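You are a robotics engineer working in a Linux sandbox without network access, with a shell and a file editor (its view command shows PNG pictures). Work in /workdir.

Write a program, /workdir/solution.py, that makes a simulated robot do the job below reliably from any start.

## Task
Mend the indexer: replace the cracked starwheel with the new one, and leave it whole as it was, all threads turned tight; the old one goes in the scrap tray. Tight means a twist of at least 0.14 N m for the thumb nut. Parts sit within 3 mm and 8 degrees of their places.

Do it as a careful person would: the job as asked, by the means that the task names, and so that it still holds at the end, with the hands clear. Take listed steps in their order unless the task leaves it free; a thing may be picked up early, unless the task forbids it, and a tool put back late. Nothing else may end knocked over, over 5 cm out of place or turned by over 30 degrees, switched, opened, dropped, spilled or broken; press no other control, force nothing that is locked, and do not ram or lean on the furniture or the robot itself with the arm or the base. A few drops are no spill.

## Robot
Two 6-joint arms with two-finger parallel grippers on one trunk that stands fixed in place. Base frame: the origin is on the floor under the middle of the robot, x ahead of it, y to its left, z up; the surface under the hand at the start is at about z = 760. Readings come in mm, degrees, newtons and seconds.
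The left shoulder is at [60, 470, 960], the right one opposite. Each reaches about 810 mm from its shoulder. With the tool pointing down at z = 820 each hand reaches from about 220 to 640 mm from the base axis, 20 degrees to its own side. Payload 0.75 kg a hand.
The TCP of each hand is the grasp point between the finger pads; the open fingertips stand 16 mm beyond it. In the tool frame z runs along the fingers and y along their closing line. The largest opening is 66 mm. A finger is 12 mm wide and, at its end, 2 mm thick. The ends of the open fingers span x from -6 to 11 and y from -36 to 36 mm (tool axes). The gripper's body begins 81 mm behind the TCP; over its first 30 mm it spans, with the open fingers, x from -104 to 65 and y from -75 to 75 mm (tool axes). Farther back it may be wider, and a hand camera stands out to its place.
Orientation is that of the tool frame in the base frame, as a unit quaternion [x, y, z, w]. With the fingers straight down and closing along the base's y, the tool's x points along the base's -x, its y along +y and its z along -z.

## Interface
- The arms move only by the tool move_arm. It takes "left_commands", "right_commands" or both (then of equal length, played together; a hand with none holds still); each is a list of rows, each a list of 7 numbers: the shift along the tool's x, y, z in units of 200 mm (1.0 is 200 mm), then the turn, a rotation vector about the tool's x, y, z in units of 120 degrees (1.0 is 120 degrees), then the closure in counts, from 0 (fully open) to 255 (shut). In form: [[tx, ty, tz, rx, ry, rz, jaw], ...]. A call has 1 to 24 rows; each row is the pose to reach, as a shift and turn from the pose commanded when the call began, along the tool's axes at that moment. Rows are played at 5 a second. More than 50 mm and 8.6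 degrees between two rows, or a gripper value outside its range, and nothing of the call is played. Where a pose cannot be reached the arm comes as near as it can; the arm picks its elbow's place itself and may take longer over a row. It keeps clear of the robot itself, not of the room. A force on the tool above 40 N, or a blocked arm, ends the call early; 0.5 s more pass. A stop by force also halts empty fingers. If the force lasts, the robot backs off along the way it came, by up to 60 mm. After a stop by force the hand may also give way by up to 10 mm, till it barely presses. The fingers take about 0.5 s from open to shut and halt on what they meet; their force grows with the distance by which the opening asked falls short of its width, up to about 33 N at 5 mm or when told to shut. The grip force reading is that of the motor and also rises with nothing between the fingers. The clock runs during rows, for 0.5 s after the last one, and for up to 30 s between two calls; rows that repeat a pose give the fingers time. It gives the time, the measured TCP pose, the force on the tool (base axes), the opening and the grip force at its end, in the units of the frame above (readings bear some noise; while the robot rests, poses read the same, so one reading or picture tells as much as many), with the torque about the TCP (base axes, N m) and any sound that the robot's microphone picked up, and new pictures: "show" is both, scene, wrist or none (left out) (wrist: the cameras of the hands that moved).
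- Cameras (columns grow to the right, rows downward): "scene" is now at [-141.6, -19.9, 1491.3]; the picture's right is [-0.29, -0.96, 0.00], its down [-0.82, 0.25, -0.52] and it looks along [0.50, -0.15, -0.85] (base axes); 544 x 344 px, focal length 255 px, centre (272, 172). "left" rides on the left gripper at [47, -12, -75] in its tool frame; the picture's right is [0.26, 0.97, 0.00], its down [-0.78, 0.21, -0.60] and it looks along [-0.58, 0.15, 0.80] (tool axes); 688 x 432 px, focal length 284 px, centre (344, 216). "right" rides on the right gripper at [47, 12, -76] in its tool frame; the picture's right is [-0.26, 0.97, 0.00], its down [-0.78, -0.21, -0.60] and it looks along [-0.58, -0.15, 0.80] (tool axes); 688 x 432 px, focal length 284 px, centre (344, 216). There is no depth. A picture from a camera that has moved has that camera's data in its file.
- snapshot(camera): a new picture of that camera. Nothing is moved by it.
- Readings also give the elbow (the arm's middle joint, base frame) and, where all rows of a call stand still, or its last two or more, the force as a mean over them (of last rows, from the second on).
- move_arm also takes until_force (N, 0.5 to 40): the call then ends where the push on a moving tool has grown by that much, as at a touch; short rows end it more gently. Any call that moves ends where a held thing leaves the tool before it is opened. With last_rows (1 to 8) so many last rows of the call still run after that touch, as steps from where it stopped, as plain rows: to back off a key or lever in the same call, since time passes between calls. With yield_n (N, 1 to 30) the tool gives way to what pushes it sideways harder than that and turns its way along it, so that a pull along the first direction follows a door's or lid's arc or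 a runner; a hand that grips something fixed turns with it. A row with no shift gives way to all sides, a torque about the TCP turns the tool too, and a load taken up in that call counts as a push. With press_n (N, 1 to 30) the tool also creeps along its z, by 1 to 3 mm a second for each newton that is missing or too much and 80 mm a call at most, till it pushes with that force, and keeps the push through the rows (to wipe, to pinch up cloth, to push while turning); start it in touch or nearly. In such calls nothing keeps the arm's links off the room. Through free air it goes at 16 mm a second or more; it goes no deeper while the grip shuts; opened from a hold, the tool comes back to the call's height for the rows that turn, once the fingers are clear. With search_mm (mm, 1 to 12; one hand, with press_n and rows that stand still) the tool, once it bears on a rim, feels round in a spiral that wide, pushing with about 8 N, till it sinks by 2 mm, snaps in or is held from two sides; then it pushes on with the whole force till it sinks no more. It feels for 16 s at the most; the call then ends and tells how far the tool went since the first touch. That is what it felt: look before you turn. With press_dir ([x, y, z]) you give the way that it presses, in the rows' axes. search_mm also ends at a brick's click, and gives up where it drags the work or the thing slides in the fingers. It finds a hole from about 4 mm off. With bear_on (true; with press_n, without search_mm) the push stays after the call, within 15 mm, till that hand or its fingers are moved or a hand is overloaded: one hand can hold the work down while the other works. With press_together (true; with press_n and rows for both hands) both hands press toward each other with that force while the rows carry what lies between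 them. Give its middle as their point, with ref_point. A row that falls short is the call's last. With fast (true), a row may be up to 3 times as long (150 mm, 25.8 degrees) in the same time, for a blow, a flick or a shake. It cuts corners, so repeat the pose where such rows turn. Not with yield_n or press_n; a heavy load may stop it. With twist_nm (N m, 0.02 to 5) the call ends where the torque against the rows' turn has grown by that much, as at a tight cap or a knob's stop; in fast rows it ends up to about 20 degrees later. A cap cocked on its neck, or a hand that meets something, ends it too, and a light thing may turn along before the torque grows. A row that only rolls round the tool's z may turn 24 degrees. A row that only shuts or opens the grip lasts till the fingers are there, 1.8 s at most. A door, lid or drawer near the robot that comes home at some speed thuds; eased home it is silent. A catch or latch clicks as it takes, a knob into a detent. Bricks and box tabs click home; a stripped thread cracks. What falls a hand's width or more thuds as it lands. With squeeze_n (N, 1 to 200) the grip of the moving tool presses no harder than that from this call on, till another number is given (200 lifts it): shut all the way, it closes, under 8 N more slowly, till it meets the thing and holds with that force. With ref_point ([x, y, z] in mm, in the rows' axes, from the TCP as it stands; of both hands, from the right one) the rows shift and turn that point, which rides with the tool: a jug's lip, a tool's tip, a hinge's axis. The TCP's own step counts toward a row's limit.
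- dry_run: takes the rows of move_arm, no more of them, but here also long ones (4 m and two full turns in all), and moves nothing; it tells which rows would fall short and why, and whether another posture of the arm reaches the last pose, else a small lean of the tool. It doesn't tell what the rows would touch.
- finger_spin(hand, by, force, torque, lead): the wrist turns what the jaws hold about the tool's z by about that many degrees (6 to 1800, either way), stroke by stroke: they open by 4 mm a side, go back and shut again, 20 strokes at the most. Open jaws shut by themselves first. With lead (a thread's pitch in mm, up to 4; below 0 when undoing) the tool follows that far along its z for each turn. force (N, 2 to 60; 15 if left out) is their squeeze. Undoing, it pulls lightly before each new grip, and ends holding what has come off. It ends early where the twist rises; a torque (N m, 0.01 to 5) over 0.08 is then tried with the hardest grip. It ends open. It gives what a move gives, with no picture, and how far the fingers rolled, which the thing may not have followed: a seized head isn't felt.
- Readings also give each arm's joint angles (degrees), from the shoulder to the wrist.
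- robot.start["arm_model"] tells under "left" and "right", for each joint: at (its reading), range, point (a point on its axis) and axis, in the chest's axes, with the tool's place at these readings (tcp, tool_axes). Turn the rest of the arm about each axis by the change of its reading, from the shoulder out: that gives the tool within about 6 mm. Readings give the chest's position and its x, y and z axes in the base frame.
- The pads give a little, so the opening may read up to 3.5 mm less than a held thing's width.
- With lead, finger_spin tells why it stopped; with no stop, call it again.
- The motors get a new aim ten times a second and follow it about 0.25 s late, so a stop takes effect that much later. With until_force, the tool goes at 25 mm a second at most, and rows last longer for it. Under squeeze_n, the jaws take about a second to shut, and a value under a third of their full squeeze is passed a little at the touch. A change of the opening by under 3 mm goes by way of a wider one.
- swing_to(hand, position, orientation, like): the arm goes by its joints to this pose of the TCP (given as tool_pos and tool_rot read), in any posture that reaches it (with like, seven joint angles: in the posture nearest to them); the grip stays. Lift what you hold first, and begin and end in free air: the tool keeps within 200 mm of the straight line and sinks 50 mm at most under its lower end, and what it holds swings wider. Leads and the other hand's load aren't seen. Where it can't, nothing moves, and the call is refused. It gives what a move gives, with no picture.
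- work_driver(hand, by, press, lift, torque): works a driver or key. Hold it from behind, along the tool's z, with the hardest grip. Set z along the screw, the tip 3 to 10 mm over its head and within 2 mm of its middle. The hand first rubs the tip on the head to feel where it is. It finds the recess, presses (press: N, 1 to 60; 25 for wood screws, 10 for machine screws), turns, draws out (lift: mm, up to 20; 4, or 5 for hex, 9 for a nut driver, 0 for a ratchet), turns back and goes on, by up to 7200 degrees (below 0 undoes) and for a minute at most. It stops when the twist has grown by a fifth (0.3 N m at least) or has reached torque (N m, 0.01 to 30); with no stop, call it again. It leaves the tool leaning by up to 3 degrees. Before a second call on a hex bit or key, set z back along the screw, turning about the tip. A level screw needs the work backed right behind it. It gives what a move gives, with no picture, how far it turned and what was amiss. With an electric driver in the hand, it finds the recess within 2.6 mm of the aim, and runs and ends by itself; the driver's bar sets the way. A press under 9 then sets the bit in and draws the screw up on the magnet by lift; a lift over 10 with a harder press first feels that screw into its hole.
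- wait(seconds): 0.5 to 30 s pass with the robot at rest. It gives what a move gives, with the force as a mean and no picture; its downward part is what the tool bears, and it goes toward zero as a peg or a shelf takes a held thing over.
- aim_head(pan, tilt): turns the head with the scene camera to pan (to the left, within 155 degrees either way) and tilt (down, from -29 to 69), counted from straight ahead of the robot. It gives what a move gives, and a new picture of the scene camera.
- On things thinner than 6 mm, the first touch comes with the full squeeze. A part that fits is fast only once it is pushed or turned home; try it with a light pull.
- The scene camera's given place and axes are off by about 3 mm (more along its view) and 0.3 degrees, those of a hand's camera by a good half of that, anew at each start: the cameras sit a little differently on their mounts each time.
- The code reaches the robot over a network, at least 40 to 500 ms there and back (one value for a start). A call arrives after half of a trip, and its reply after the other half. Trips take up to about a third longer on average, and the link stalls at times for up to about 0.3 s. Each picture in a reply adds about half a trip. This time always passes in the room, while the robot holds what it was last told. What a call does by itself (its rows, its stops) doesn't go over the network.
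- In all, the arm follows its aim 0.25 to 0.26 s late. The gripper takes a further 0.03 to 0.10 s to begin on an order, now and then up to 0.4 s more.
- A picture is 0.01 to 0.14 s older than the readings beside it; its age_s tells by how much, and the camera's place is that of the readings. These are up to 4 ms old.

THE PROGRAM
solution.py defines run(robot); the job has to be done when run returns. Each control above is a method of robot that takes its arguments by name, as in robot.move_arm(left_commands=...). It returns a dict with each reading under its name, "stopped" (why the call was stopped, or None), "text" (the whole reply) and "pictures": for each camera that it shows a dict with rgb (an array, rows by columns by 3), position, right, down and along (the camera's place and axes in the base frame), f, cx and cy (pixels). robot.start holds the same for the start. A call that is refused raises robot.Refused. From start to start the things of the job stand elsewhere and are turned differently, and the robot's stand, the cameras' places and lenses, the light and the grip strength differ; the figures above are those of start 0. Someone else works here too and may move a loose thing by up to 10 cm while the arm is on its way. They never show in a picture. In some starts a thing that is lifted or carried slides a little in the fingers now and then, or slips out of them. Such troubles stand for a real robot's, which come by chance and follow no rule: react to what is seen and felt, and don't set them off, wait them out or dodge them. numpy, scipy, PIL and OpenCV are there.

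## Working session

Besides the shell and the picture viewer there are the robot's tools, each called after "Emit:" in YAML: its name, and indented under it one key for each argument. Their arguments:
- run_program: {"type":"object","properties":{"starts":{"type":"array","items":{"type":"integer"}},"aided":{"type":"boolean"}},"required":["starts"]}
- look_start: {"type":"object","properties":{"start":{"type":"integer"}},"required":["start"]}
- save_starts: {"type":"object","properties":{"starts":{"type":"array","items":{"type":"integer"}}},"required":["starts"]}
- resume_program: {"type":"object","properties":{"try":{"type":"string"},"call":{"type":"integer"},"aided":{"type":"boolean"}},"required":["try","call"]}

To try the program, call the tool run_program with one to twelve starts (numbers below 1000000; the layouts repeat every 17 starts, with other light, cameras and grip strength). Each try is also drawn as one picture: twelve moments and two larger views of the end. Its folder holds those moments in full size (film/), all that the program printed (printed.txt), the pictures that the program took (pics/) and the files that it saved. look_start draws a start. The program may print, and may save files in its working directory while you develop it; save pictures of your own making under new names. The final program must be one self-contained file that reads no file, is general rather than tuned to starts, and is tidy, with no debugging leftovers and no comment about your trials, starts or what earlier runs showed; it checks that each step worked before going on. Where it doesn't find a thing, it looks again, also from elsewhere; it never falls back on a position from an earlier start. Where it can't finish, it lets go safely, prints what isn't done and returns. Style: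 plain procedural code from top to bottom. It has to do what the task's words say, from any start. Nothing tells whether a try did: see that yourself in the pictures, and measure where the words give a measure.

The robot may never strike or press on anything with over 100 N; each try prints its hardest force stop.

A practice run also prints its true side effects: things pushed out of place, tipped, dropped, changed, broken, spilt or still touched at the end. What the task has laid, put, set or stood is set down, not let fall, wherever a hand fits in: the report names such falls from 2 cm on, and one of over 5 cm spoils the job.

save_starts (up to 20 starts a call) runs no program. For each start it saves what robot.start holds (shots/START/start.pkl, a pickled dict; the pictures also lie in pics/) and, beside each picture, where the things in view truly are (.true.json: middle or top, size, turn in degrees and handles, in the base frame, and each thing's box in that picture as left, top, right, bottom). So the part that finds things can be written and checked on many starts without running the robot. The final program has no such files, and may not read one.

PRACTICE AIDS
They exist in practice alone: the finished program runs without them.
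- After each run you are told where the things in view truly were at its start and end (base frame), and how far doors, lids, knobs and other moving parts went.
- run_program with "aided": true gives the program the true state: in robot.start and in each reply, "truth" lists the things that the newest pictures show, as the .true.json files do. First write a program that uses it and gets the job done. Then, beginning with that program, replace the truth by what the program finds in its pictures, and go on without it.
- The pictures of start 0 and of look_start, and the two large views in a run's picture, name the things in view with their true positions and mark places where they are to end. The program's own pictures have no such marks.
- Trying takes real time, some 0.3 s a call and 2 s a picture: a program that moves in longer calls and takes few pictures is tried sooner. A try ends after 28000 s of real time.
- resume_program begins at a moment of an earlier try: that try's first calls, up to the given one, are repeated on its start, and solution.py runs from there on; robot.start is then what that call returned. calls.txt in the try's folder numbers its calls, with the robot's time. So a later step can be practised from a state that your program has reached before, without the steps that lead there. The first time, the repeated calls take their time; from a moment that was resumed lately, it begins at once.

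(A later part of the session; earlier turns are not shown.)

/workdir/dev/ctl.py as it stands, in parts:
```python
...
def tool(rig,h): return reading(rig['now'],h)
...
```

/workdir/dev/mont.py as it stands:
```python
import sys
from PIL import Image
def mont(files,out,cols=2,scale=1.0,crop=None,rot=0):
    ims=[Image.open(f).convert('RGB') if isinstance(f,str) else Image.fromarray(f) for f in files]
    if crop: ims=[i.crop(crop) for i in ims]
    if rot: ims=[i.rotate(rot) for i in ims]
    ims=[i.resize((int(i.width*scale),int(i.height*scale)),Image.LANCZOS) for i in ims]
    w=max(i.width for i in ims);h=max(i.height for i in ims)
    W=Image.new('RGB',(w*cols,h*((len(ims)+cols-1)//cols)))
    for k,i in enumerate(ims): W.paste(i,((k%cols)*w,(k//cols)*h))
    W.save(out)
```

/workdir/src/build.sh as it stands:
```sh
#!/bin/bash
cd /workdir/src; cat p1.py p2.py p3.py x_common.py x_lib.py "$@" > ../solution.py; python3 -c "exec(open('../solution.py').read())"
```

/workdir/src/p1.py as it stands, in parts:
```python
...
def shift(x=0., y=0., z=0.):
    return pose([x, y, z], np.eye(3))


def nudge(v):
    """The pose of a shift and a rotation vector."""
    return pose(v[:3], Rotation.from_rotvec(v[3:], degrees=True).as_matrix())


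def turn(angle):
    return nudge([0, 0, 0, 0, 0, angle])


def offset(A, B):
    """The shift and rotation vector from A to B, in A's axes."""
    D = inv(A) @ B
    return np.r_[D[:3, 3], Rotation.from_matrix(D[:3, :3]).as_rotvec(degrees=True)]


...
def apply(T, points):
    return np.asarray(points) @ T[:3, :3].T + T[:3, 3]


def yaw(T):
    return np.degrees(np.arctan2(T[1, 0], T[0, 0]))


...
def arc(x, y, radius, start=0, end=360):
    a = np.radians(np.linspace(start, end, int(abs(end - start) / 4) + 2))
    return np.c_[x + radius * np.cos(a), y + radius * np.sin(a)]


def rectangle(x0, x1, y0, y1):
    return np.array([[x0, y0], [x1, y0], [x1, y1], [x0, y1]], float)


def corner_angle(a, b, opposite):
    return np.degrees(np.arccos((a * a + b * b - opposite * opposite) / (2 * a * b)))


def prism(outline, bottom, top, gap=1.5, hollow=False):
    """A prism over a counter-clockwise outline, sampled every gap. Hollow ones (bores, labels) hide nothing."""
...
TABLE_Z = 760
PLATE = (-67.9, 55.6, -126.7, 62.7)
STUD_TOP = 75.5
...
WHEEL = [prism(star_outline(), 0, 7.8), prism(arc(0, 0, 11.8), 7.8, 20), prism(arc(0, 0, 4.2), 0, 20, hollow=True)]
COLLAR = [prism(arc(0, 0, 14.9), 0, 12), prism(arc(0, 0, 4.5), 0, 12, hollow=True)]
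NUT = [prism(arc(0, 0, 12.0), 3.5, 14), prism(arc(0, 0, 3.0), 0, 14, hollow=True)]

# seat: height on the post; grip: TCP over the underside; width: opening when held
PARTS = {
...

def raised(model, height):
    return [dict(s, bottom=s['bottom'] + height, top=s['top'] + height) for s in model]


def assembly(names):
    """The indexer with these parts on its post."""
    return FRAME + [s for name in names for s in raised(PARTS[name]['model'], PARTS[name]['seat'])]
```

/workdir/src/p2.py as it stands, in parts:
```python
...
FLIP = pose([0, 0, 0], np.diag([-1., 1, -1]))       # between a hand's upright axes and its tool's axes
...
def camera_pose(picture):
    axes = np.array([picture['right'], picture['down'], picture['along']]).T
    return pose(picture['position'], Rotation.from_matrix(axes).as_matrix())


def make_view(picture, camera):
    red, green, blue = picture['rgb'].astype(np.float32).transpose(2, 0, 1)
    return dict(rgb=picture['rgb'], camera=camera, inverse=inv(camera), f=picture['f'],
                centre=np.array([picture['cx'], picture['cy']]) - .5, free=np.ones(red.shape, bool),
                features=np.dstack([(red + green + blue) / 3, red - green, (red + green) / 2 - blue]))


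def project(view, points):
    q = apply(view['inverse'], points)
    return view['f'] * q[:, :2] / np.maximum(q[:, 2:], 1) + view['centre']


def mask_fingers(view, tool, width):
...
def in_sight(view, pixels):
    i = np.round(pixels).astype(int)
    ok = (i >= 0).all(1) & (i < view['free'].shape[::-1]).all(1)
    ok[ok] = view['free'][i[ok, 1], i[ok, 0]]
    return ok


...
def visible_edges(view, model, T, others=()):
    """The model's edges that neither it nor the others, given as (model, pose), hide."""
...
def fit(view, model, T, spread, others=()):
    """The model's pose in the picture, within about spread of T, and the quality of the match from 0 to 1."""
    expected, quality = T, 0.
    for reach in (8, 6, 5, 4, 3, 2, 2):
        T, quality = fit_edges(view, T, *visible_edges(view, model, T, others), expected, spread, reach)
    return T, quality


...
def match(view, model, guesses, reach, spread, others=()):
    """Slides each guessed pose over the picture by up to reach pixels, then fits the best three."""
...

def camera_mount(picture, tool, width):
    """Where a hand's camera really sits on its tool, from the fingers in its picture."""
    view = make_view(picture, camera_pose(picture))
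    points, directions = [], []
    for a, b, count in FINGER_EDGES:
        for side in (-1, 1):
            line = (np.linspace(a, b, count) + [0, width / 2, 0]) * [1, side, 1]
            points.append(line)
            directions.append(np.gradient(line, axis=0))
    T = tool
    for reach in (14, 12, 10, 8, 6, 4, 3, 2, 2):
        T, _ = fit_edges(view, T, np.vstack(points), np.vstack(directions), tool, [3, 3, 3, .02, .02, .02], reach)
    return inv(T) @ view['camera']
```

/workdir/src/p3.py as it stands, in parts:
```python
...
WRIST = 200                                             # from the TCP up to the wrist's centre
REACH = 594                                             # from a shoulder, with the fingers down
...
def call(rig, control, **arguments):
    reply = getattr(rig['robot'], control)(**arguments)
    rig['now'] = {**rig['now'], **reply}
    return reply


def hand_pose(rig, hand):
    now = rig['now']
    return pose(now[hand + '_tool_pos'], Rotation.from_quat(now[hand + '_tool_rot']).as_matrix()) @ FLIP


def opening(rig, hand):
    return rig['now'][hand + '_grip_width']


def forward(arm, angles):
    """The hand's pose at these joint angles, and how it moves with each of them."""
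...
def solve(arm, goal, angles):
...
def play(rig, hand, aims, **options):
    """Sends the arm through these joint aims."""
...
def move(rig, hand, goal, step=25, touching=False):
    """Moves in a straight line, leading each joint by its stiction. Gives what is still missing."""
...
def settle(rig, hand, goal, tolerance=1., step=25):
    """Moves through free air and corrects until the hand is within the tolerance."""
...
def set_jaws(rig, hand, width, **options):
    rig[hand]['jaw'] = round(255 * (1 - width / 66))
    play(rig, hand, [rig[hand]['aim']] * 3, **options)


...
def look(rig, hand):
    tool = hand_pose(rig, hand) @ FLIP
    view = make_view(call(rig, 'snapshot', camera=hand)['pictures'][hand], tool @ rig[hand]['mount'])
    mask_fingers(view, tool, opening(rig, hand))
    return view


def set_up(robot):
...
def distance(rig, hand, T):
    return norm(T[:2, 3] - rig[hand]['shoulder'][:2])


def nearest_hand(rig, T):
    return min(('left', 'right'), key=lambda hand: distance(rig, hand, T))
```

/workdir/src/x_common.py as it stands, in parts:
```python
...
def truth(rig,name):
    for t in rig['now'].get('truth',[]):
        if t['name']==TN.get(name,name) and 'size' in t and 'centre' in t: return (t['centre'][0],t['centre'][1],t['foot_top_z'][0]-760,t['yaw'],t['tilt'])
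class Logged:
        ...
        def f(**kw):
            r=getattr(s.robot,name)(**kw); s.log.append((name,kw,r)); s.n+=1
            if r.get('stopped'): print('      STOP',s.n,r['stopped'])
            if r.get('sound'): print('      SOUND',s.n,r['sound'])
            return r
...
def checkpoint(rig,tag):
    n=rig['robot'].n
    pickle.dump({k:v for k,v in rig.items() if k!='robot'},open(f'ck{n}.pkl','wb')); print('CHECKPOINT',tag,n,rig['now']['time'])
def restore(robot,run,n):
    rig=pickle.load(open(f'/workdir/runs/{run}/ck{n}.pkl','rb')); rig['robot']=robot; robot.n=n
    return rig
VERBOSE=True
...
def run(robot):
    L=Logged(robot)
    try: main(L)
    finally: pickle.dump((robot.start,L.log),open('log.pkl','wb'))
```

View /workdir/pics/a.png

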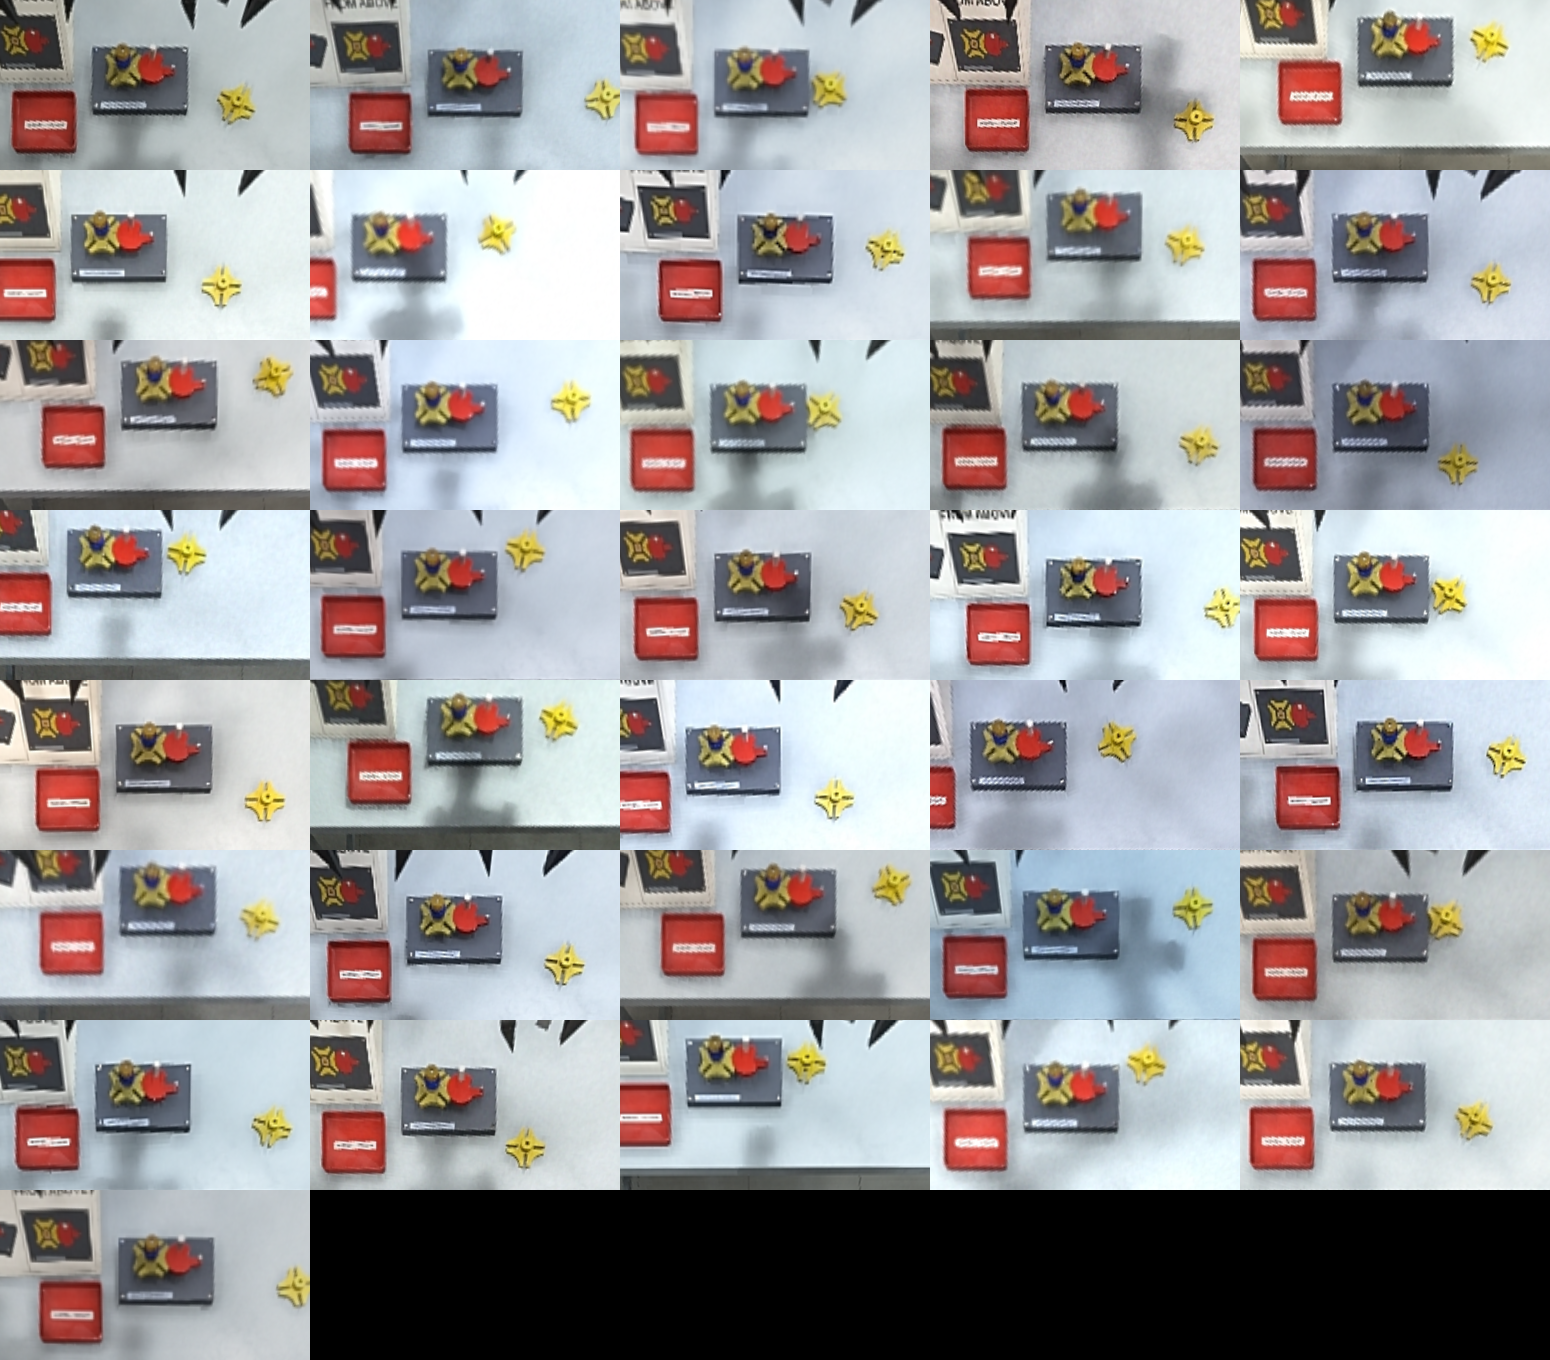

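```bash
cd /workdir/src
python3 - <<'E'
s=open('p1.py').read()
a=s.index("# seat: height on the post"); b=s.index("def raised")
s=s[:a]+'''TRAY = [prism(rectangle(-57.5, 57.5, -62.5, 62.5), 0, 22, 2.5), prism(rectangle(-53, 53, -58, 58), 0, 22, 2.5, hollow=True)]

# period: the turn after which it looks the same (0 if round); seat: its height on the post;
# grip: the TCP's height over its underside; width: the opening when it is held
THINGS = {
    'thumb nut': dict(model=NUT, colour='yellow', radius=12.5, height=14, period=0, seat=64, grip=20, width=23.5),
    'collar': dict(model=COLLAR, colour='blue', radius=15, height=12, period=0, seat=51, grip=19, width=29),
    'old wheel': dict(model=WHEEL, colour='yellow', radius=40, height=20, period=90, seat=31, grip=27, width=23),
    'new wheel': dict(model=WHEEL, colour='yellow', radius=40, height=20, period=90, seat=31, grip=27, width=23),
    'scrap tray': dict(model=TRAY, colour='red', radius=65, height=22, period=180),
}


'''+s[b:]
s=s.replace("PARTS","THINGS")
open('p1.py','w').write(s)
s=open('p2.py').read()
a=s.index("def camera_mount")
s=s[:a]+'''def blobs(view, colour, radius, height):
    """Upright poses on the table under patches of this colour and about this radius, the clearest first."""
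    red, green, blue = view['rgb'].astype(np.float32).transpose(2, 0, 1)
    excess = dict(red=red - np.maximum(green, blue), yellow=np.minimum(red, green) - blue,
                  blue=blue - np.maximum(red, green))[colour]
    tint = np.clip(excess / (view['rgb'].max(2) + np.float32(30)), 0, .4) * view['free']
    x, y = np.mgrid[140:660:2., -520:520:2.]
    pixels = project(view, np.c_[x.ravel(), y.ravel(), np.full(x.size, TABLE_Z + height)])
    plan = cv2.remap(tint, pixels.reshape(*x.shape, 2).clip(-9, 9999).astype(np.float32), None, cv2.INTER_LINEAR)
    score = cv2.GaussianBlur(plan, (0, 0), radius / 4) - cv2.GaussianBlur(plan, (0, 0), radius / 2)
    peaks = np.argwhere((score == cv2.dilate(score, np.ones((int(radius), int(radius))))) & (score > .02))
    return [shift(x[i, j], y[i, j], TABLE_Z) for i, j in sorted(peaks, key=lambda p: -score[p[0], p[1]])]


'''+s[a:]
open('p2.py','w').write(s)
E
sed -i 's/PARTS/THINGS/g' x_lib.py
cat > ../dev/t2.py <<'E'
import pickle,sys,json,time
exec(open('/workdir/src/p1.py').read()+open('/workdir/src/p2.py').read())
np.set_printoptions(precision=0,suppress=True,linewidth=200)
M=assembly(['old wheel','collar','thumb nut'])
for s in range(37):
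    st=pickle.load(open(f'/workdir/shots/{s}/start.pkl','rb')); p=st['pictures']['scene']; v=make_view(p,camera_pose(p))
    tr={t['name']:np.array(t['centre'][:2]) for t in json.load(open(f'/workdir/shots/{s}/pics/000_scene.true.json'))['things'] if 'centre' in t}
    t0=time.time()
    c=[match(v,M,[T@turn(a)@shift(y=56) for a in(-8,0,8)],4,[10,10,1,.3,.3,5]) for T in blobs(v,'red',28,38)[:5]]
    c.sort(key=lambda f:-f[1]); S=c[0][0]
    o=f'{s} site {S[:2,3]-tr["thumb nut"]} {yaw(S):.1f} q {c[0][1]:.2f} next {c[1][1]:.2f}'
    for name,tn,h in(('scrap tray','scrap tray',12),('new wheel','new starwheel',10)):
        th=THINGS[name]; B=blobs(v,th['colour'],th['radius'],h)
        k=np.argmin([norm(b[:2,3]-tr[tn]) for b in B])
        fs=[match(v,th['model'],[b@turn(a) for a in range(0,th['period'],10)],2,[5,5,1,.3,.3,5]) for b in B[:4]]
        o+=f' | {name} rank {k}/{len(B)} {B[k][:2,3]-tr[tn]} {fs[k][0][:2,3]-tr[tn]} q '+' '.join('%.2f'%f[1] for f in fs)
    print(o,'%.1f'%(time.time()-t0))
E
python3 ../dev/t2.py
```

```text
0 site [-4.  1.] -0.2 q 0.88 next 0.46 | scrap tray rank 0/6 [6. 6.] [-5. -1.] q 0.66 0.57 0.44 0.53 | new wheel rank 0/9 [-8.  2.] [-6.  1.] q 0.92 0.61 0.77 0.57 2.4
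1 site [-9.  1.] -0.6 q 0.85 next 0.48 | scrap tray rank 0/6 [4. 2.] [-4.  3.] q 0.62 0.52 0.51 0.46 | new wheel rank 0/9 [-14.   6.] [-11.   4.] q 0.93 0.64 0.58 0.55 2.3
2 site [-9. -2.] -0.2 q 0.87 next 0.47 | scrap tray rank 0/6 [2. 0.] [-9. -5.] q 0.57 0.56 0.58 0.47 | new wheel rank 0/9 [-13.   0.] [-9. -1.] q 0.84 0.53 0.59 0.57 2.7
3 site [-4.  5.] -0.2 q 0.89 next 0.57 | scrap tray rank 0/7 [10.  8.] [0. 3.] q 0.65 0.54 0.44 0.61 | new wheel rank 0/9 [-4.  6.] [-1.  4.] q 0.95 0.60 0.79 0.61 2.4
4 site [4. 0.] -0.5 q 0.89 next 0.60 | scrap tray rank 0/5 [22.  2.] [9. 1.] q 0.65 0.71 0.63 0.57 | new wheel rank 0/18 [0. 3.] [4. 1.] q 0.89 0.66 0.77 0.54 2.3
5 site [ 1. -7.] -0.2 q 0.88 next 0.57 | scrap tray rank 0/6 [10. -2.] [ 2. -6.] q 0.55 0.58 0.47 0.61 | new wheel rank 0/7 [-2. -6.] [ 1. -8.] q 0.96 0.62 0.79 0.61 2.2
6 site [2. 2.] -0.0 q 0.92 next 0.59 | scrap tray rank 0/6 [14.  6.] [6. 3.] q 0.60 0.54 0.55 0.71 | new wheel rank 0/6 [-2.  4.] [0. 3.] q 0.88 0.60 0.75 0.60 2.2
7 site [-2.  1.] 0.1 q 0.92 next 0.57 | scrap tray rank 0/6 [10.  2.] [2. 1.] q 0.77 0.72 0.46 0.66 | new wheel rank 0/9 [-5.  3.] [-3.  2.] q 0.93 0.72 0.66 0.83 2.2
8 site [-9.  2.] -0.0 q 0.88 next 0.54 | scrap tray rank 0/5 [6. 4.] [-2.  2.] q 0.67 0.64 0.71 0.47 | new wheel rank 0/10 [-8.  6.] [-6.  4.] q 0.88 0.59 0.79 0.57 2.2
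9 site [1. 1.] -0.1 q 0.89 next 0.55 | scrap tray rank 0/7 [10.  4.] [6. 1.] q 0.61 0.53 0.54 0.65 | new wheel rank 0/9 [-2.  1.] [ 1. -0.] q 0.94 0.59 0.74 0.55 2.2
10 site [-3. -7.] -0.2 q 0.87 next 0.54 | scrap tray rank 0/6 [ 6. -6.] [ 1. -6.] q 0.75 0.47 0.53 0.69 | new wheel rank 0/9 [-6. -5.] [-2. -8.] q 0.87 0.57 0.79 0.53 2.3
11 site [1. 1.] -0.2 q 0.88 next 0.49 | scrap tray rank 0/6 [10.  6.] [-2. -1.] q 0.59 0.61 0.34 0.58 | new wheel rank 0/8 [-2.  3.] [2. 2.] q 0.83 0.56 0.72 0.47 2.4
12 site [0. 4.] -0.3 q 0.86 next 0.53 | scrap tray rank 0/6 [12.  8.] [4. 5.] q 0.59 0.49 0.64 0.67 | new wheel rank 0/8 [-2.  6.] [1. 4.] q 0.88 0.58 0.76 0.65 2.3
13 site [4. 1.] -0.4 q 0.88 next 0.58 | scrap tray rank 0/6 [16.  4.] [7. 3.] q 0.59 0.64 0.42 0.54 | new wheel rank 0/9 [2. 1.] [4. 1.] q 0.88 0.56 0.78 0.48 2.4
14 site [-1.  0.] 0.2 q 0.91 next 0.54 | scrap tray rank 0/7 [12.  2.] [6. 2.] q 0.72 0.54 0.64 0.53 | new wheel rank 0/8 [-1.  0.] [ 2. -1.] q 0.90 0.61 0.77 0.53 2.4
15 site [1. 1.] -0.8 q 0.87 next 0.49 | scrap tray rank 0/5 [14.  6.] [2. 0.] q 0.60 0.55 0.57 0.61 | new wheel rank 0/6 [-6.  4.] [-5.  3.] q 0.88 0.54 0.77 0.53 2.1
16 site [4. 2.] -0.2 q 0.90 next 0.49 | scrap tray rank 0/6 [16.  6.] [9. 5.] q 0.56 0.54 0.35 0.50 | new wheel rank 0/9 [2. 3.] [3. 3.] q 0.91 0.56 0.83 0.54 2.4
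17 site [ 3. -4.] -0.3 q 0.89 next 0.52 | scrap tray rank 0/7 [14.  0.] [ 7. -2.] q 0.66 0.64 0.49 0.64 | new wheel rank 0/9 [ 0. -4.] [ 0. -4.] q 0.95 0.62 0.78 0.54 2.2
18 site [-8.  4.] -0.2 q 0.90 next 0.56 | scrap tray rank 0/6 [2. 6.] [-3.  4.] q 0.66 0.68 0.59 0.61 | new wheel rank 1/9 [-12.   8.] [-8.  5.] q 0.67 0.93 0.66 0.66 2.6
19 site [-3. -2.] -0.1 q 0.89 next 0.48 | scrap tray rank 0/5 [14.  2.] [ 3. -1.] q 0.57 0.52 0.34 0.54 | new wheel rank 0/9 [-5.  0.] [-2. -1.] q 0.89 0.59 0.85 0.52 2.3
20 site [-0.  3.] -0.4 q 0.89 next 0.56 | scrap tray rank 0/6 [12.  6.] [5. 5.] q 0.67 0.59 0.57 0.51 | new wheel rank 0/9 [-4.  4.] [-1.  2.] q 0.95 0.60 0.62 0.79 2.3
21 site [4. 2.] -0.2 q 0.88 next 0.51 | scrap tray rank 0/4 [20.  4.] [ 5. -1.] q 0.68 0.56 0.60 0.47 | new wheel rank 0/10 [2. 3.] [5. 2.] q 0.87 0.57 0.77 0.59 2.4
22 site [-5.  4.] -0.3 q 0.90 next 0.58 | scrap tray rank 0/6 [6. 8.] [-2.  4.] q 0.60 0.59 0.65 0.41 | new wheel rank 0/8 [-6.  6.] [-4.  6.] q 0.94 0.66 0.70 0.80 2.2
23 site [5. 3.] -0.2 q 0.92 next 0.64 | scrap tray rank 0/7 [16.  8.] [10.  8.] q 0.61 0.67 0.60 0.63 | new wheel rank 0/6 [0. 4.] [1. 4.] q 0.93 0.69 0.83 0.71 2.3
24 site [5. 2.] -0.4 q 0.87 next 0.55 | scrap tray rank 0/6 [18.  8.] [9. 5.] q 0.69 0.61 0.52 0.64 | new wheel rank 0/9 [1. 1.] [4. 0.] q 0.96 0.67 0.61 0.79 2.2Traceback (most recent call last):
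  File "/workdir/src/../dev/t2.py", line 11, in <module>
    o=f'{s} site {S[:2,3]-tr["thumb nut"]} {yaw(S):.1f} q {c[0][1]:.2f} next {c[1][1]:.2f}'
                          ~~^^^^^^^^^^^^^
KeyError: 'thumb nut'
```

```bash
cd /workdir; cat > dev/ov.py <<'E'
import pickle,sys
sys.path.insert(0,'/workdir/dev')
from mont import mont
exec(open('/workdir/src/p1.py').read()+open('/workdir/src/p2.py').read()+open('/workdir/src/p3.py').read())
np.set_printoptions(precision=1,suppress=True,linewidth=200)
def views(run,start=None):
    """(call index, hand, view, hand pose, reading) for each snapshot of a run"""
    st,L=pickle.load(open(f'/workdir/runs/{run}/log.pkl','rb'))
    s0=st if 'arm_model' in st and st.get('time',0)==0 else pickle.load(open('/workdir/shots/%s/start.pkl'%(start or run.split('start')[1]),'rb'))
    class R: pass
    R.start=s0; rig=set_up(R); rig['now']={**s0,**st}; out=[]
    for i,(n,kw,r) in enumerate(L):
        rig['now']={**rig['now'],**r}
        if n=='snapshot' and kw['camera']!='scene':
            h=kw['camera']; tool=hand_pose(rig,h)@FLIP; v=make_view(r['pictures'][h],tool@rig[h]['mount']); mask_fingers(v,tool,opening(rig,h))
            out.append((i+1,h,v,hand_pose(rig,h),rig['now']))
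    return out
def overlay(view,items,s=1):
    img=cv2.resize(view['rgb'],None,fx=s,fy=s,interpolation=cv2.INTER_CUBIC)
    for (m,T),col in zip(items,[(0,255,0),(255,0,255),(0,255,255),(255,0,0)]):
        P,D=visible_edges(view,m,T,[(a,b) for a,b in items if a is not m]); px=project(view,apply(T,P))
        for u,v in (px[in_sight(view,px)]+.5)*s-.5: cv2.circle(img,(int(round(u)),int(round(v))),1 if s>1.5 else 0,col,-1)
    return img
E
cat > dev/t3.py <<'E'
exec(open('/workdir/dev/ov.py').read())
V=views('008_start0')
print([(i,H[:3,3]) for i,h,v,H,r in V])
ims=[]
for i,h,v,H,r in V:
    if H[1,3]>100 and H[2,3]>850 or (abs(H[0,3]-305)<8 and H[2,3]>820 and H[1,3]>30):
        T0=shift(323,173,760)@nudge([0,0,0,2,-1.5,-3])
        T,q=match(v,TRAY,[T0],30,[10,10,5,2,2,5]); print(i,q,offset(np.eye(4),T)); ims.append(overlay(v,[(TRAY,T)]))
mont(ims,'/workdir/pics/a.png',2)
E
python3 dev/t3.py | tail -5
```

```text
[(4, array([302.4,  47.7, 866.2])), (8, array([307.1,  47.4, 775.5])), (10, array([304.7,  48.1, 823.8])), (13, array([394.3,   7.8, 864.7])), (17, array([412.2,  12.8, 827.3])), (22, array([408.5,   8.8, 869.4])), (24, array([296.8, -13.2, 856.8])), (30, array([301. , -10.1, 775.1])), (32, array([298.9,  -8.3, 824.2])), (35, array([392.4,  12.2, 871.1])), (45, array([410.8,  15.2, 815.2])), (48, array([410.2,  12.2, 823.9])), (50, array([410.1,  12.3, 837.1])), (52, array([410.8,  12.8, 852.5])), (54, array([409.1,   9.7, 866.8])), (56, array([330.1, 169. , 885.4])), (62, array([328.3, 176.6, 790. ])), (64, array([328.4, 176.5, 789.5])), (66, array([328.3, 173.4, 878.8])), (68, array([379.3,  10.7, 884. ])), (70, array([409.7,  10. , 863.5])), (72, array([359.3,   9.7, 861.1])), (74, array([381.6,  11.8, 856.7])), (76, array([378. ,  14.6, 885.5])), (78, array([279.7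,  13.2, 867.6])), (80, array([243.8,  22.1, 801.7]))]
4 0.4758842443729904 [333.1 167.  767.9   2.1  -4.3  -4. ]
10 0.49714285714285716 [326.8 171.4 764.5   1.6  -1.4  -4.2]
56 0.3350253807106599 [321.1 175.3 757.8   1.8  -1.4  -3.9]
66 0.48756218905472637 [322.5 173.4 760.9   2.2  -1.1  -4.1]
```

View /workdir/pics/a.png

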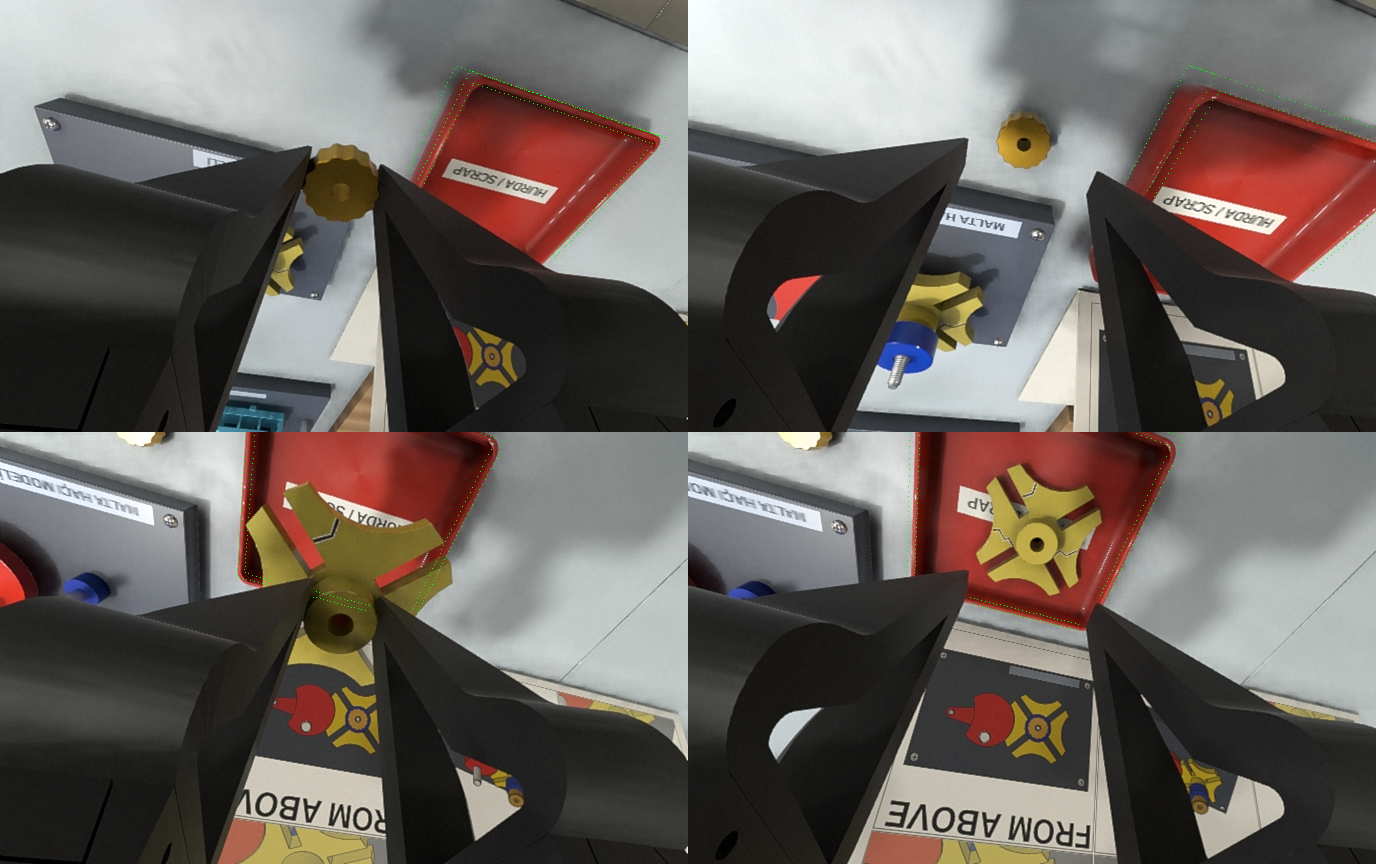

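```bash
cd /workdir/src
python3 - <<'E'
s=open('p1.py').read()
a=s.index("TRAY = "); b=s.index("\n",a)
s=s[:a]+"TRAY = [prism(rounded_rectangle(57.5, 62.5, 7), 20.5, 22, 2.5)]"+s[b:]
s=s.replace('''def corner_angle''','''def rounded_rectangle(x, y, radius):
    corners = rectangle(radius - x, x - radius, radius - y, y - radius)
    return np.vstack([arc(*corner, radius, 90 * k + 180, 90 * k + 270) for k, corner in enumerate(corners)])


def corner_angle''')
open('p1.py','w').write(s)
E
cat > p4.py <<'E'
# ---------------------------------------------------------------- finding things

HANDS = ('left', 'right')
HIGH = 115                      # a TCP height that clears everything on the table
FAR = [20, 20, 20, 6, 6, 6]     # how far off a pose may be at first sight


def rise(rig, hand, height=HIGH):
    H = hand_pose(rig, hand)
    if H[2, 3] < TABLE_Z + height - 8:
        move(rig, hand, shift(z=TABLE_Z + height - H[2, 3]) @ H, 15)


def fly(rig, hand, goal):
    rise(rig, hand)
    move(rig, hand, goal)


def withdraw(rig, hand):
    """Takes the hand out of the way, to its own side."""
    shoulder = rig[hand]['shoulder']
    rest = shift(shoulder[0] + 170, .72 * shoulder[1], TABLE_Z + 220)
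    if norm(offset(hand_pose(rig, hand), rest)) > 30:
        fly(rig, hand, rest)


def overviews(rig):
    """Pictures of the table from the head, turned a little differently each time."""
    for hand in HANDS:
        withdraw(rig, hand)
    for pan, tilt in ((0, 52), (-22, 56), (22, 56)):
        picture = call(rig, 'aim_head', pan=pan, tilt=tilt)['pictures']['scene']
        yield make_view(picture, camera_pose(picture))


def survey_indexer(rig):
    for view in overviews(rig):
        found = [match(view, assembly(rig['on_post']), [T @ turn(a) @ shift(y=56) for a in (-8, 0, 8)], 4,
                       [10, 10, 1, .3, .3, 5]) for T in blobs(view, 'red', 28, 38)[:5]]
        T, quality = max(found, key=lambda f: f[1], default=(None, 0))
        note('survey indexer',quality,T)
        if quality > .72:
            rig['site'] = T
            return view
    raise RuntimeError('the indexer is nowhere to be seen')


def may_be(rig, name, T):
    """Whether this thing can lie there: in reach, off the leaflet, and not where another thing is."""
    x, y = offset(rig['site'], T)[:2]
    taken = [(U, 28 if 'wheel' in name or 'wheel' in other else 12) for other, U in rig['places'].items()
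             if other not in (name, 'scrap tray') and name != 'scrap tray']
    if THINGS[name]['radius'] > 20:
        taken.append((rig['site'] @ shift(y=-56), 45))
    if any('wheel' in other for other in rig['on_post']) and THINGS[name]['colour'] == 'yellow':
        taken.append((rig['site'], 30))
    return (distance(rig, nearest_hand(rig, T), T) < REACH + 15 and not (x > -15 and y > 85) and -210 < x < 200
            and all(norm(T[:2, 3] - U[:2, 3]) > gap for U, gap in taken))


def candidates(rig, view, name):
    thing = THINGS[name]
    return [T for T in blobs(view, thing['colour'], thing['radius'], thing['height'] / 2) if may_be(rig, name, T)]


def survey(rig, name, views=None):
    """Finds a loose thing roughly, from the head."""
    for view in views or overviews(rig):
        found = candidates(rig, view, name)
        if name in rig['places']:
            found = [T for T in found if norm(T[:2, 3] - rig['places'][name][:2, 3]) < 220]
        note('survey',name,[T[:2,3] for T in found])
        if found:
            rig['places'][name] = found[0]
            return True
    return False


def held(rig, hand):
    arm = rig[hand]
    return [(THINGS[arm['holds']]['model'], hand_pose(rig, hand) @ arm['hold'])] if arm['holds'] else []


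def sight_indexer(rig, hand):
    """Measures the indexer for this hand, looking from several sides if need be."""
    for x, y in ((-60, 0), (-90, -40), (-40, 20)):
        fly(rig, hand, within_reach(rig, hand, rig['site'] @ shift(x, y, 150)))
        guesses = [shift(z=z) @ rig['site'] @ turn(a) for a in (-4, 0, 4) for z in (-12, 0, 12)]
        T, quality = match(look(rig, hand), assembly(rig['on_post']), guesses, 44, FAR, held(rig, hand))
        note('indexer',hand,quality,T)
        if quality > .62:
            rig[hand]['site'] = T
            return
    raise RuntimeError('the %s hand cannot make out the indexer' % hand)


def within_reach(rig, hand, H):
    """The pose, drawn in toward the shoulder as far as the arm needs."""
    out = H[:2, 3] - rig[hand]['shoulder'][:2]
    limit = np.sqrt((REACH + 6) ** 2 - (H[2, 3] + WRIST - rig[hand]['shoulder'][2]) ** 2)
    return shift(*out * min(0, limit / norm(out) - 1)) @ H


def on_table(rig, hand, T):
    """The pose set level on the table, as this hand sees the table."""
    site = rig[hand]['site']
    x, y = offset(site, T)[:2]
    return site @ shift(x, y) @ turn(yaw(T) - yaw(site))


def squared(T, period, angle=0):
    """Of the poses in which a thing looks the same, the one turned nearest to this angle."""
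    return T @ turn(period * round((angle - yaw(T)) / period) if period else angle - yaw(T))


def sight(rig, hand, name):
    """Looks for a loose thing in one picture of the hand's camera."""
    thing, last = THINGS[name], rig['places'][name]
    view = look(rig, hand)
    spots = [T for T in candidates(rig, view, name) if norm(T[:2, 3] - last[:2, 3]) < 180]
    spread = {0: [10, 10, 4, .7, .7, .01], 90: [10, 10, 12, 4, 4, 6], 180: [10, 10, 3, .7, .7, 8]}[thing['period']]
    for spot in spots[:3] + [last]:
        spot = squared(on_table(rig, hand, spot), 0)
        x, y = offset(rig[hand]['site'], spot)[:2]
        heights = (0, 18.6, 38.8) if PLATE[0] - 8 < x < PLATE[1] + 8 and PLATE[2] - 8 < y < PLATE[3] + 8 else (0,)
        guesses = [spot @ shift(z=z) @ turn(a) for z in heights for a in range(0, thing['period'] or 1, 6)]
        T, quality = match(view, thing['model'], guesses, 16 + int(thing['radius'] / 2), spread, held(rig, hand))
        note('sight',name,quality,T,truth(rig,name))
        if quality > .55 and may_be(rig, name, T):
            rig['places'][name] = squared(T, thing['period'], -25 if thing['period'] == 90 else 0)
            return True
    return False


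def locate(rig, hand, name):
    """Looks for a loose thing where it was last seen, and round about."""
    for x, y in ((-25, 0), (-70, 60), (-70, -60), (-110, 0), (30, 0)):
        goal = squared(on_table(rig, hand, rig['places'][name]), 0) @ shift(x, y, 135)
        fly(rig, hand, within_reach(rig, hand, goal))
        if sight(rig, hand, name):
            return True
    return False


def track(rig, hand):
    """Measures the indexer and the held part anew, from close up."""
    arm, view = rig[hand], look(rig, hand)
    if arm['holds']:
        thing, H = THINGS[arm['holds']], hand_pose(rig, hand)
        T, quality = fit(view, thing['model'], H @ arm['hold'], [3, 1, 3, 1, 4, 4] if thing['period'] else [2, 1, 1, .5, 1, .01])
        note('held',quality,inv(H)@T)
        if quality > .45:
            arm['hold'] = inv(H) @ T
    T, quality = fit(view, assembly(rig['on_post']), arm['site'], [4, 4, 4, 1.5, 1.5, 1.5], held(rig, hand))
    note('site',quality,inv(arm['site'])@T)
    if quality > .55:
        arm['site'] = T
    return view


# ---------------------------------------------------------------- handling parts

def holding(rig, hand):
    arm = rig[hand]
    if arm['holds'] and abs(opening(rig, hand) - THINGS[arm['holds']]['width']) > 3:
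        arm['holds'] = None
    return arm['holds'] is not None


def part_pose(rig, hand):
    return hand_pose(rig, hand) @ rig[hand]['hold']


def grasp(rig, hand, name, T):
    settle(rig, hand, T @ shift(z=THINGS[name]['grip']), 1, 6)
    set_jaws(rig, hand, 0)
    hold = inv(hand_pose(rig, hand)) @ T
    hold[1, 3] = 0
    rig[hand].update(holds=name, hold=hold)
    note('grasp',name,opening(rig,hand),hold)
    return holding(rig, hand)


def pick(rig, hand, name):
    """Closes in on a loose part, making sure that it is still there, and takes it."""
    thing, T = THINGS[name], rig['places'][name]
    set_jaws(rig, hand, 60)
    for height in (50, 18):
        settle(rig, hand, T @ shift(z=thing['grip'] + height), 3, 15)
        T, quality = fit(look(rig, hand), thing['model'], T, [5, 5, 5, 2, 2, 3] if thing['period'] else [5, 5, 2, .5, .5, .01])
        note('closer',name,quality,T)
        if quality < .45:
            return False
        rig['places'][name] = T
    set_jaws(rig, hand, thing['width'] + 16)
    return grasp(rig, hand, name, T)


def carry(rig, hand, T, height):
    """Takes the held part to this height over T, no higher on the way than it has to be."""
    arm, start = rig[hand], part_pose(rig, hand)
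    way = apply(inv(arm['site']), np.linspace(start[:3, 3], T[:3, 3], 40))
    near_post = (np.hypot(way[:, 0], way[:, 1] + 30) < THINGS[arm['holds']]['radius'] + 80).any()
    level = max(height, STUD_TOP + 14 if near_post else 40)
    start_level = offset(arm['site'], start)[2]
    for goal, step in ((start @ shift(z=max(0, level - start_level)), 6), (T @ shift(z=level), 20), (T @ shift(z=height), 12)):
        if norm(offset(part_pose(rig, hand), goal)) > 4:
            move(rig, hand, goal @ inv(arm['hold']), step)
        rig['places'][arm['holds']] = on_table(rig, hand, part_pose(rig, hand))
        if not holding(rig, hand):
            return False
    return True


def let_go(rig, hand):
    arm = rig[hand]
    set_jaws(rig, hand, opening(rig, hand) + 16)
    arm['holds'] = None
    move(rig, hand, hand_pose(rig, hand) @ shift(z=35), 8)


def set_down(rig, hand, T):
    """Lowers the held part onto T until the surface bears it, and lets go."""
    name = rig[hand]['holds']
    if not carry(rig, hand, T, 12):
        return False
    for depth in range(2, 30, 4):
        miss = move(rig, hand, T @ shift(z=-depth) @ inv(rig[hand]['hold']), 3, touching=True)
        if not holding(rig, hand) or miss[2] < -3 and rig['now'][hand + '_contact_force'][2] > 3:
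            break
    rig['places'][name] = part_pose(rig, hand)
    let_go(rig, hand)
    note('put',name,rig['places'][name],truth(rig,name))
    return True


def free_spot(rig, hand, name, hands, wish_y):
    """A clear place on the table in front of the indexer that these hands reach."""
    radius, site = THINGS[name]['radius'], rig[hand]['site']
    spots = [site @ shift(x, y) for x in np.arange(radius - 185, -84 - radius, 5) for y in range(-250, 251, 5)]

    def cost(T):
        gaps = [np.abs(T[:2, 3] - U[:2, 3]).max() - radius - THINGS[other]['radius']
                for other, U in rig['places'].items() if other != name]
        too_far = max(0, max(distance(rig, h, T) for h in hands) - REACH + 15)
        return 50 * (max(0, 18 - min(gaps)) + too_far) + abs(T[1, 3] - wish_y) + .1 * distance_to(site, T)

    return min(spots, key=cost)


def distance_to(A, B):
    return norm(A[:2, 3] - B[:2, 3])


E
cat > x_lib.py <<'E'
def note(*a):
    def f(x):
        if isinstance(x,np.ndarray) and x.shape==(4,4): return str(offset(np.eye(4),x))
        if isinstance(x,(float,np.floating)): return '%.2f'%x
        return str(x)
    print(' ',*map(f,a))
def level(rig,hand): return offset(rig[hand]['site'],part_pose(rig,hand))
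def wiggle(rig,hand,radius,twist):
    arm=rig[hand]; aim=arm['aim']; jac=forward(arm,aim)[1]
    aims=[]
    for k in range(1,24):
        a=k*np.pi/4; r=radius*min(1,k/14,(24-k)/2)
        aims.append(aim+np.r_[0,0,0,np.linalg.solve(jac[:2,3:5],[r*np.cos(a),r*np.sin(a)]),twist*np.sin(k*np.pi/6)*min(1,k/12)])
    play(rig,hand,aims+[aim])
def down(rig,hand,height,step=2.5):
    site=rig[hand]['site']
    move(rig,hand,shift(*site[:3,2]*(height-level(rig,hand)[2]))@hand_pose(rig,hand),step,touching=True)
def show(rig,hand,tag): note(tag,level(rig,hand),rig['now'][hand+'_contact_force'],rig['now'][hand+'_wrist_torque'],truth(rig,rig[hand]['holds']))
E
cat > x2.py <<'E'
def main(robot):
    global VERBOSE
    rig=restore(robot,'009_start0',185); VERBOSE=False; h='left'; arm=rig[h]
    view=survey_indexer(rig); del rig['places']['new wheel']
    for name in('scrap tray','new wheel'): survey(rig,name,[view])
    sight_indexer(rig,'right')
    for k in range(3):
        if locate(rig,'right','new wheel') and pick(rig,'right','new wheel'): break
    set_down(rig,'right',free_spot(rig,'right','new wheel',HANDS,0)); withdraw(rig,'right'); checkpoint(rig,'relayed')
    for k in range(3):
        if locate(rig,h,'new wheel') and pick(rig,h,'new wheel'): break
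    carry(rig,h,arm['site'],STUD_TOP+12); track(rig,h); checkpoint(rig,'over post')
    for dx,dy in((0,0),(2.5,0),(0,-2.5),(-2,2),(0,0)):
        settle(rig,h,arm['site']@shift(dx,dy,STUD_TOP+6)@inv(arm['hold']),.8,6); track(rig,h); show(rig,h,f'AIM {dx} {dy}')
        for lv,z in((75.5,69.5),(63.5,57.5)):
            for k in range(3):
                down(rig,h,z); show(rig,h,f'down {z}')
                if level(rig,h)[2]<lv-2.5: break
                wiggle(rig,h,3.5,0); show(rig,h,'wiggled')
                if level(rig,h)[2]<lv-2.5: break
            else: break
        if (dx,dy)==(0,0): look(rig,h)
        down(rig,h,STUD_TOP+8,4)
    checkpoint(rig,'tested')
E
sed -i 's/cat p1.py p2.py p3.py/cat p1.py p2.py p3.py p4.py/' build.sh; ./build.sh x2.py
```

```text
(no output)
```

Emit:
resume_program:
  try: "009_start0"
  call: 185
  aided: true

```text
start 0: the program ran to its end; ended at 373 s after 90 calls; force stops 0; side effects: geneva wheel is still touched; picture: runs/011_start0/film.png
truly, at the start (base frame, mm): new starwheel middle [362.0, -214.0, 770.0], turned 16.0 degrees; thrust collar middle [410.0, 12.0, 817.0], turned -90.0 degrees; thumb nut middle [410.0, 12.0, 831.0], turned -90.0 degrees; cracked starwheel middle [410.0, 12.0, 801.0], turned -90.0 degrees; scrap tray top [320.0, 170.0, 764.0], turned -90.0 degrees; driver disc middle [412.0, -45.0, 794.0], turned to 0.0 degrees (shut 0.0, open 360.0); scrap tray middle [320.0, 170.0, 771.0], turned -90.0 degrees; indexer leaflet middle [501.0, 325.0, 893.0], turned -90.0 degrees
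truly, at the end (base frame, mm): new starwheel middle [409.0, 13.0, 850.0], turned 0.0 degrees; thrust collar middle [305.0, 33.0, 766.0], turned -90.0 degrees; thumb nut middle [307.0, 79.0, 767.0], turned -104.0 degrees; cracked starwheel middle [331.0, 175.0, 774.0], turned -89.0 degrees; scrap tray top [321.0, 171.0, 764.0], turned -90.0 degrees; driver disc middle [412.0, -45.0, 794.0], turned to 0.0 degrees (shut 0.0, open 360.0); scrap tray middle [321.0, 171.0, 771.0], turned -90.0 degrees; indexer leaflet middle [501.0, 325.0, 893.0], turned -90.0 degrees; model railcar middle [823.0, 32.0, 802.0], turned -93.0 degrees; rail car board middle [816.0, -99.0, 783.0], turned -90.0 degrees; model carrier middle [671.0, 352.0, 805.0], turned -91.0 degrees; model tram middle [818.0, -134.0, 798.0], turned -93.0 degrees
truly, parts that move: driver disc turns from 0 (shut) to 360 (open) degrees: 0 at the start, 0 to 0 on the way, 0 at the end
8.5   2.   -2.   -2.9]
  closer new wheel 0.89 [283.1 -32.3 758.6   1.9  -1.7  -3. ]
  grasp new wheel 22.90 [ -0.2   0.  -25.7  -0.2   0.1  -0.1]
  held 0.86 [ -1.2   0.1 -25.8  -0.2   0.3  -0.3]
  site 0.64 [-0.4 -0.3 -0.2 -0.1  0.   0.1]
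CHECKPOINT over post 236 320.9
  held 0.85 [ -1.2   0.1 -25.8  -0.2   0.4  -0.3]
  site 0.72 [-0.3 -0.3  0.1  0.   0.1  0. ]
  AIM 0 0 [-0.4  0.6 82.1  0.1  0.1  0.2] [-2.1, 1.6, -0.9] [0.01, -0.03, 0.0] (409.0, 13.0, 82.0, 0.0, 0)
  down 69.5 [ 0.4 -0.6 71.  -0.1 -0.3  0.1] [1.7, -1.9, 1.5] [0.03, 0.07, -0.02] (410.0, 12.0, 71.0, 0.0, 0)
  down 57.5 [-0.1 -1.4 58.6 -0.  -0.  -0. ] [-0.6, 0.6, 2.6] [0.07, 0.12, 0.02] (410.0, 12.0, 59.0, 0.0, 0)
  held 0.85 [ -1.2   0.1 -25.8  -0.2   0.3  -0.3]
  site 0.70 [ 0.2  0.5 -0.1  0.1 -0.  -0.1]
  AIM 2.5 0 [ 2.4 -1.1 81.2  0.1 -0.2  0.2] [-5.4, 7.4, 0.2] [0.06, -0.02, 0.08] (412.0, 11.0, 81.0, 0.0, 0)
  down 69.5 [ 0.9 -1.8 68.1 -0.2  0.1  0.1] [3.3, -5.0, 1.8] [0.03, 0.08, 0.05] (411.0, 11.0, 68.0, 0.0, 0)
  down 57.5 [-0.2 -1.7 59.1 -0.2  0.1  0.1] [0.2, -0.7, 2.6] [0.11, 0.09, -0.02] (410.0, 12.0, 59.0, 0.0, 0)
  held 0.87 [ -1.2   0.1 -25.7  -0.2   0.4  -0.2]
  site 0.73 [ 0.2 -1.1  0.2 -0.2 -0.1 -0. ]
  AIM 0 -2.5 [ 0.2 -2.  80.9 -0.   0.1  0. ] [-2.9, 2.7, 0.0] [-0.06, 0.01, 0.04] (410.0, 10.0, 81.0, 0.0, 0)
  down 69.5 [ 0.1 -1.8 72.   0.3  0.1  0. ] [0.5, -1.9, 2.9] [0.03, 0.06, -0.03] (410.0, 10.0, 72.0, 0.0, 0)
  down 57.5 [-0.4 -0.8 59.7  0.4  0.2  0. ] [1.0, -0.2, 1.7] [0.1, 0.08, 0.03] (410.0, 11.0, 60.0, 0.0, 0)
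  held 0.86 [ -1.2   0.1 -25.8  -0.1   0.3  -0.3]
  site 0.74 [-0.1  0.1 -0.2  0.1 -0.  -0. ]
  AIM -2 2 [-1.8  1.4 82.1  0.2  0.1 -0. ] [9.7, -12.8, -0.3] [0.03, 0.07, 0.04] (408.0, 13.0, 82.0, 0.0, 0)
  down 69.5 [-1.6  1.1 69.3 -0.1 -0.3 -0.2] [4.2, -4.6, 1.2] [0.01, 0.06, 0.01] (409.0, 13.0, 69.0, 0.0, 1)
  down 57.5 [-0.9 -0.4 58.8 -0.8 -0.7 -0.2] [5.1, -5.8, 2.3] [0.0, -0.02, 0.02] (410.0, 12.0, 58.0, 0.0, 1)
  held 0.86 [ -1.2   0.1 -25.7  -0.2   0.4  -0.2]
  site 0.72 [ 0.2  0.7  0.1  0.2 -0.   0. ]
  AIM 0 0 [ 0.6 -1.1 82.2 -0.4 -0.3  0. ] [-2.9, 3.2, -1.3] [0.0, 0.0, 0.01] (410.0, 11.0, 82.0, 0.0, 1)
  down 69.5 [ 0.4 -1.8 69.7 -0.7 -0.4 -0.1] [1.2, -1.4, 0.9] [0.02, 0.07, 0.04] (411.0, 11.0, 69.0, 0.0, 1)
  down 57.5 [ 0.4 -1.9 61.6 -0.6 -0.3 -0.1] [1.8, -2.4, 7.4] [0.18, 0.15, 0.01] (411.0, 11.0, 62.0, 0.0, 1)
  wiggled [-1.  -1.1 52.7 -0.5  0.1  0. ] [-6.8, 8.5, -1.5] [-0.13, 0.01, 0.03] (410.0, 12.0, 53.0, 0.0, 0)
CHECKPOINT tested 275 372.7
```

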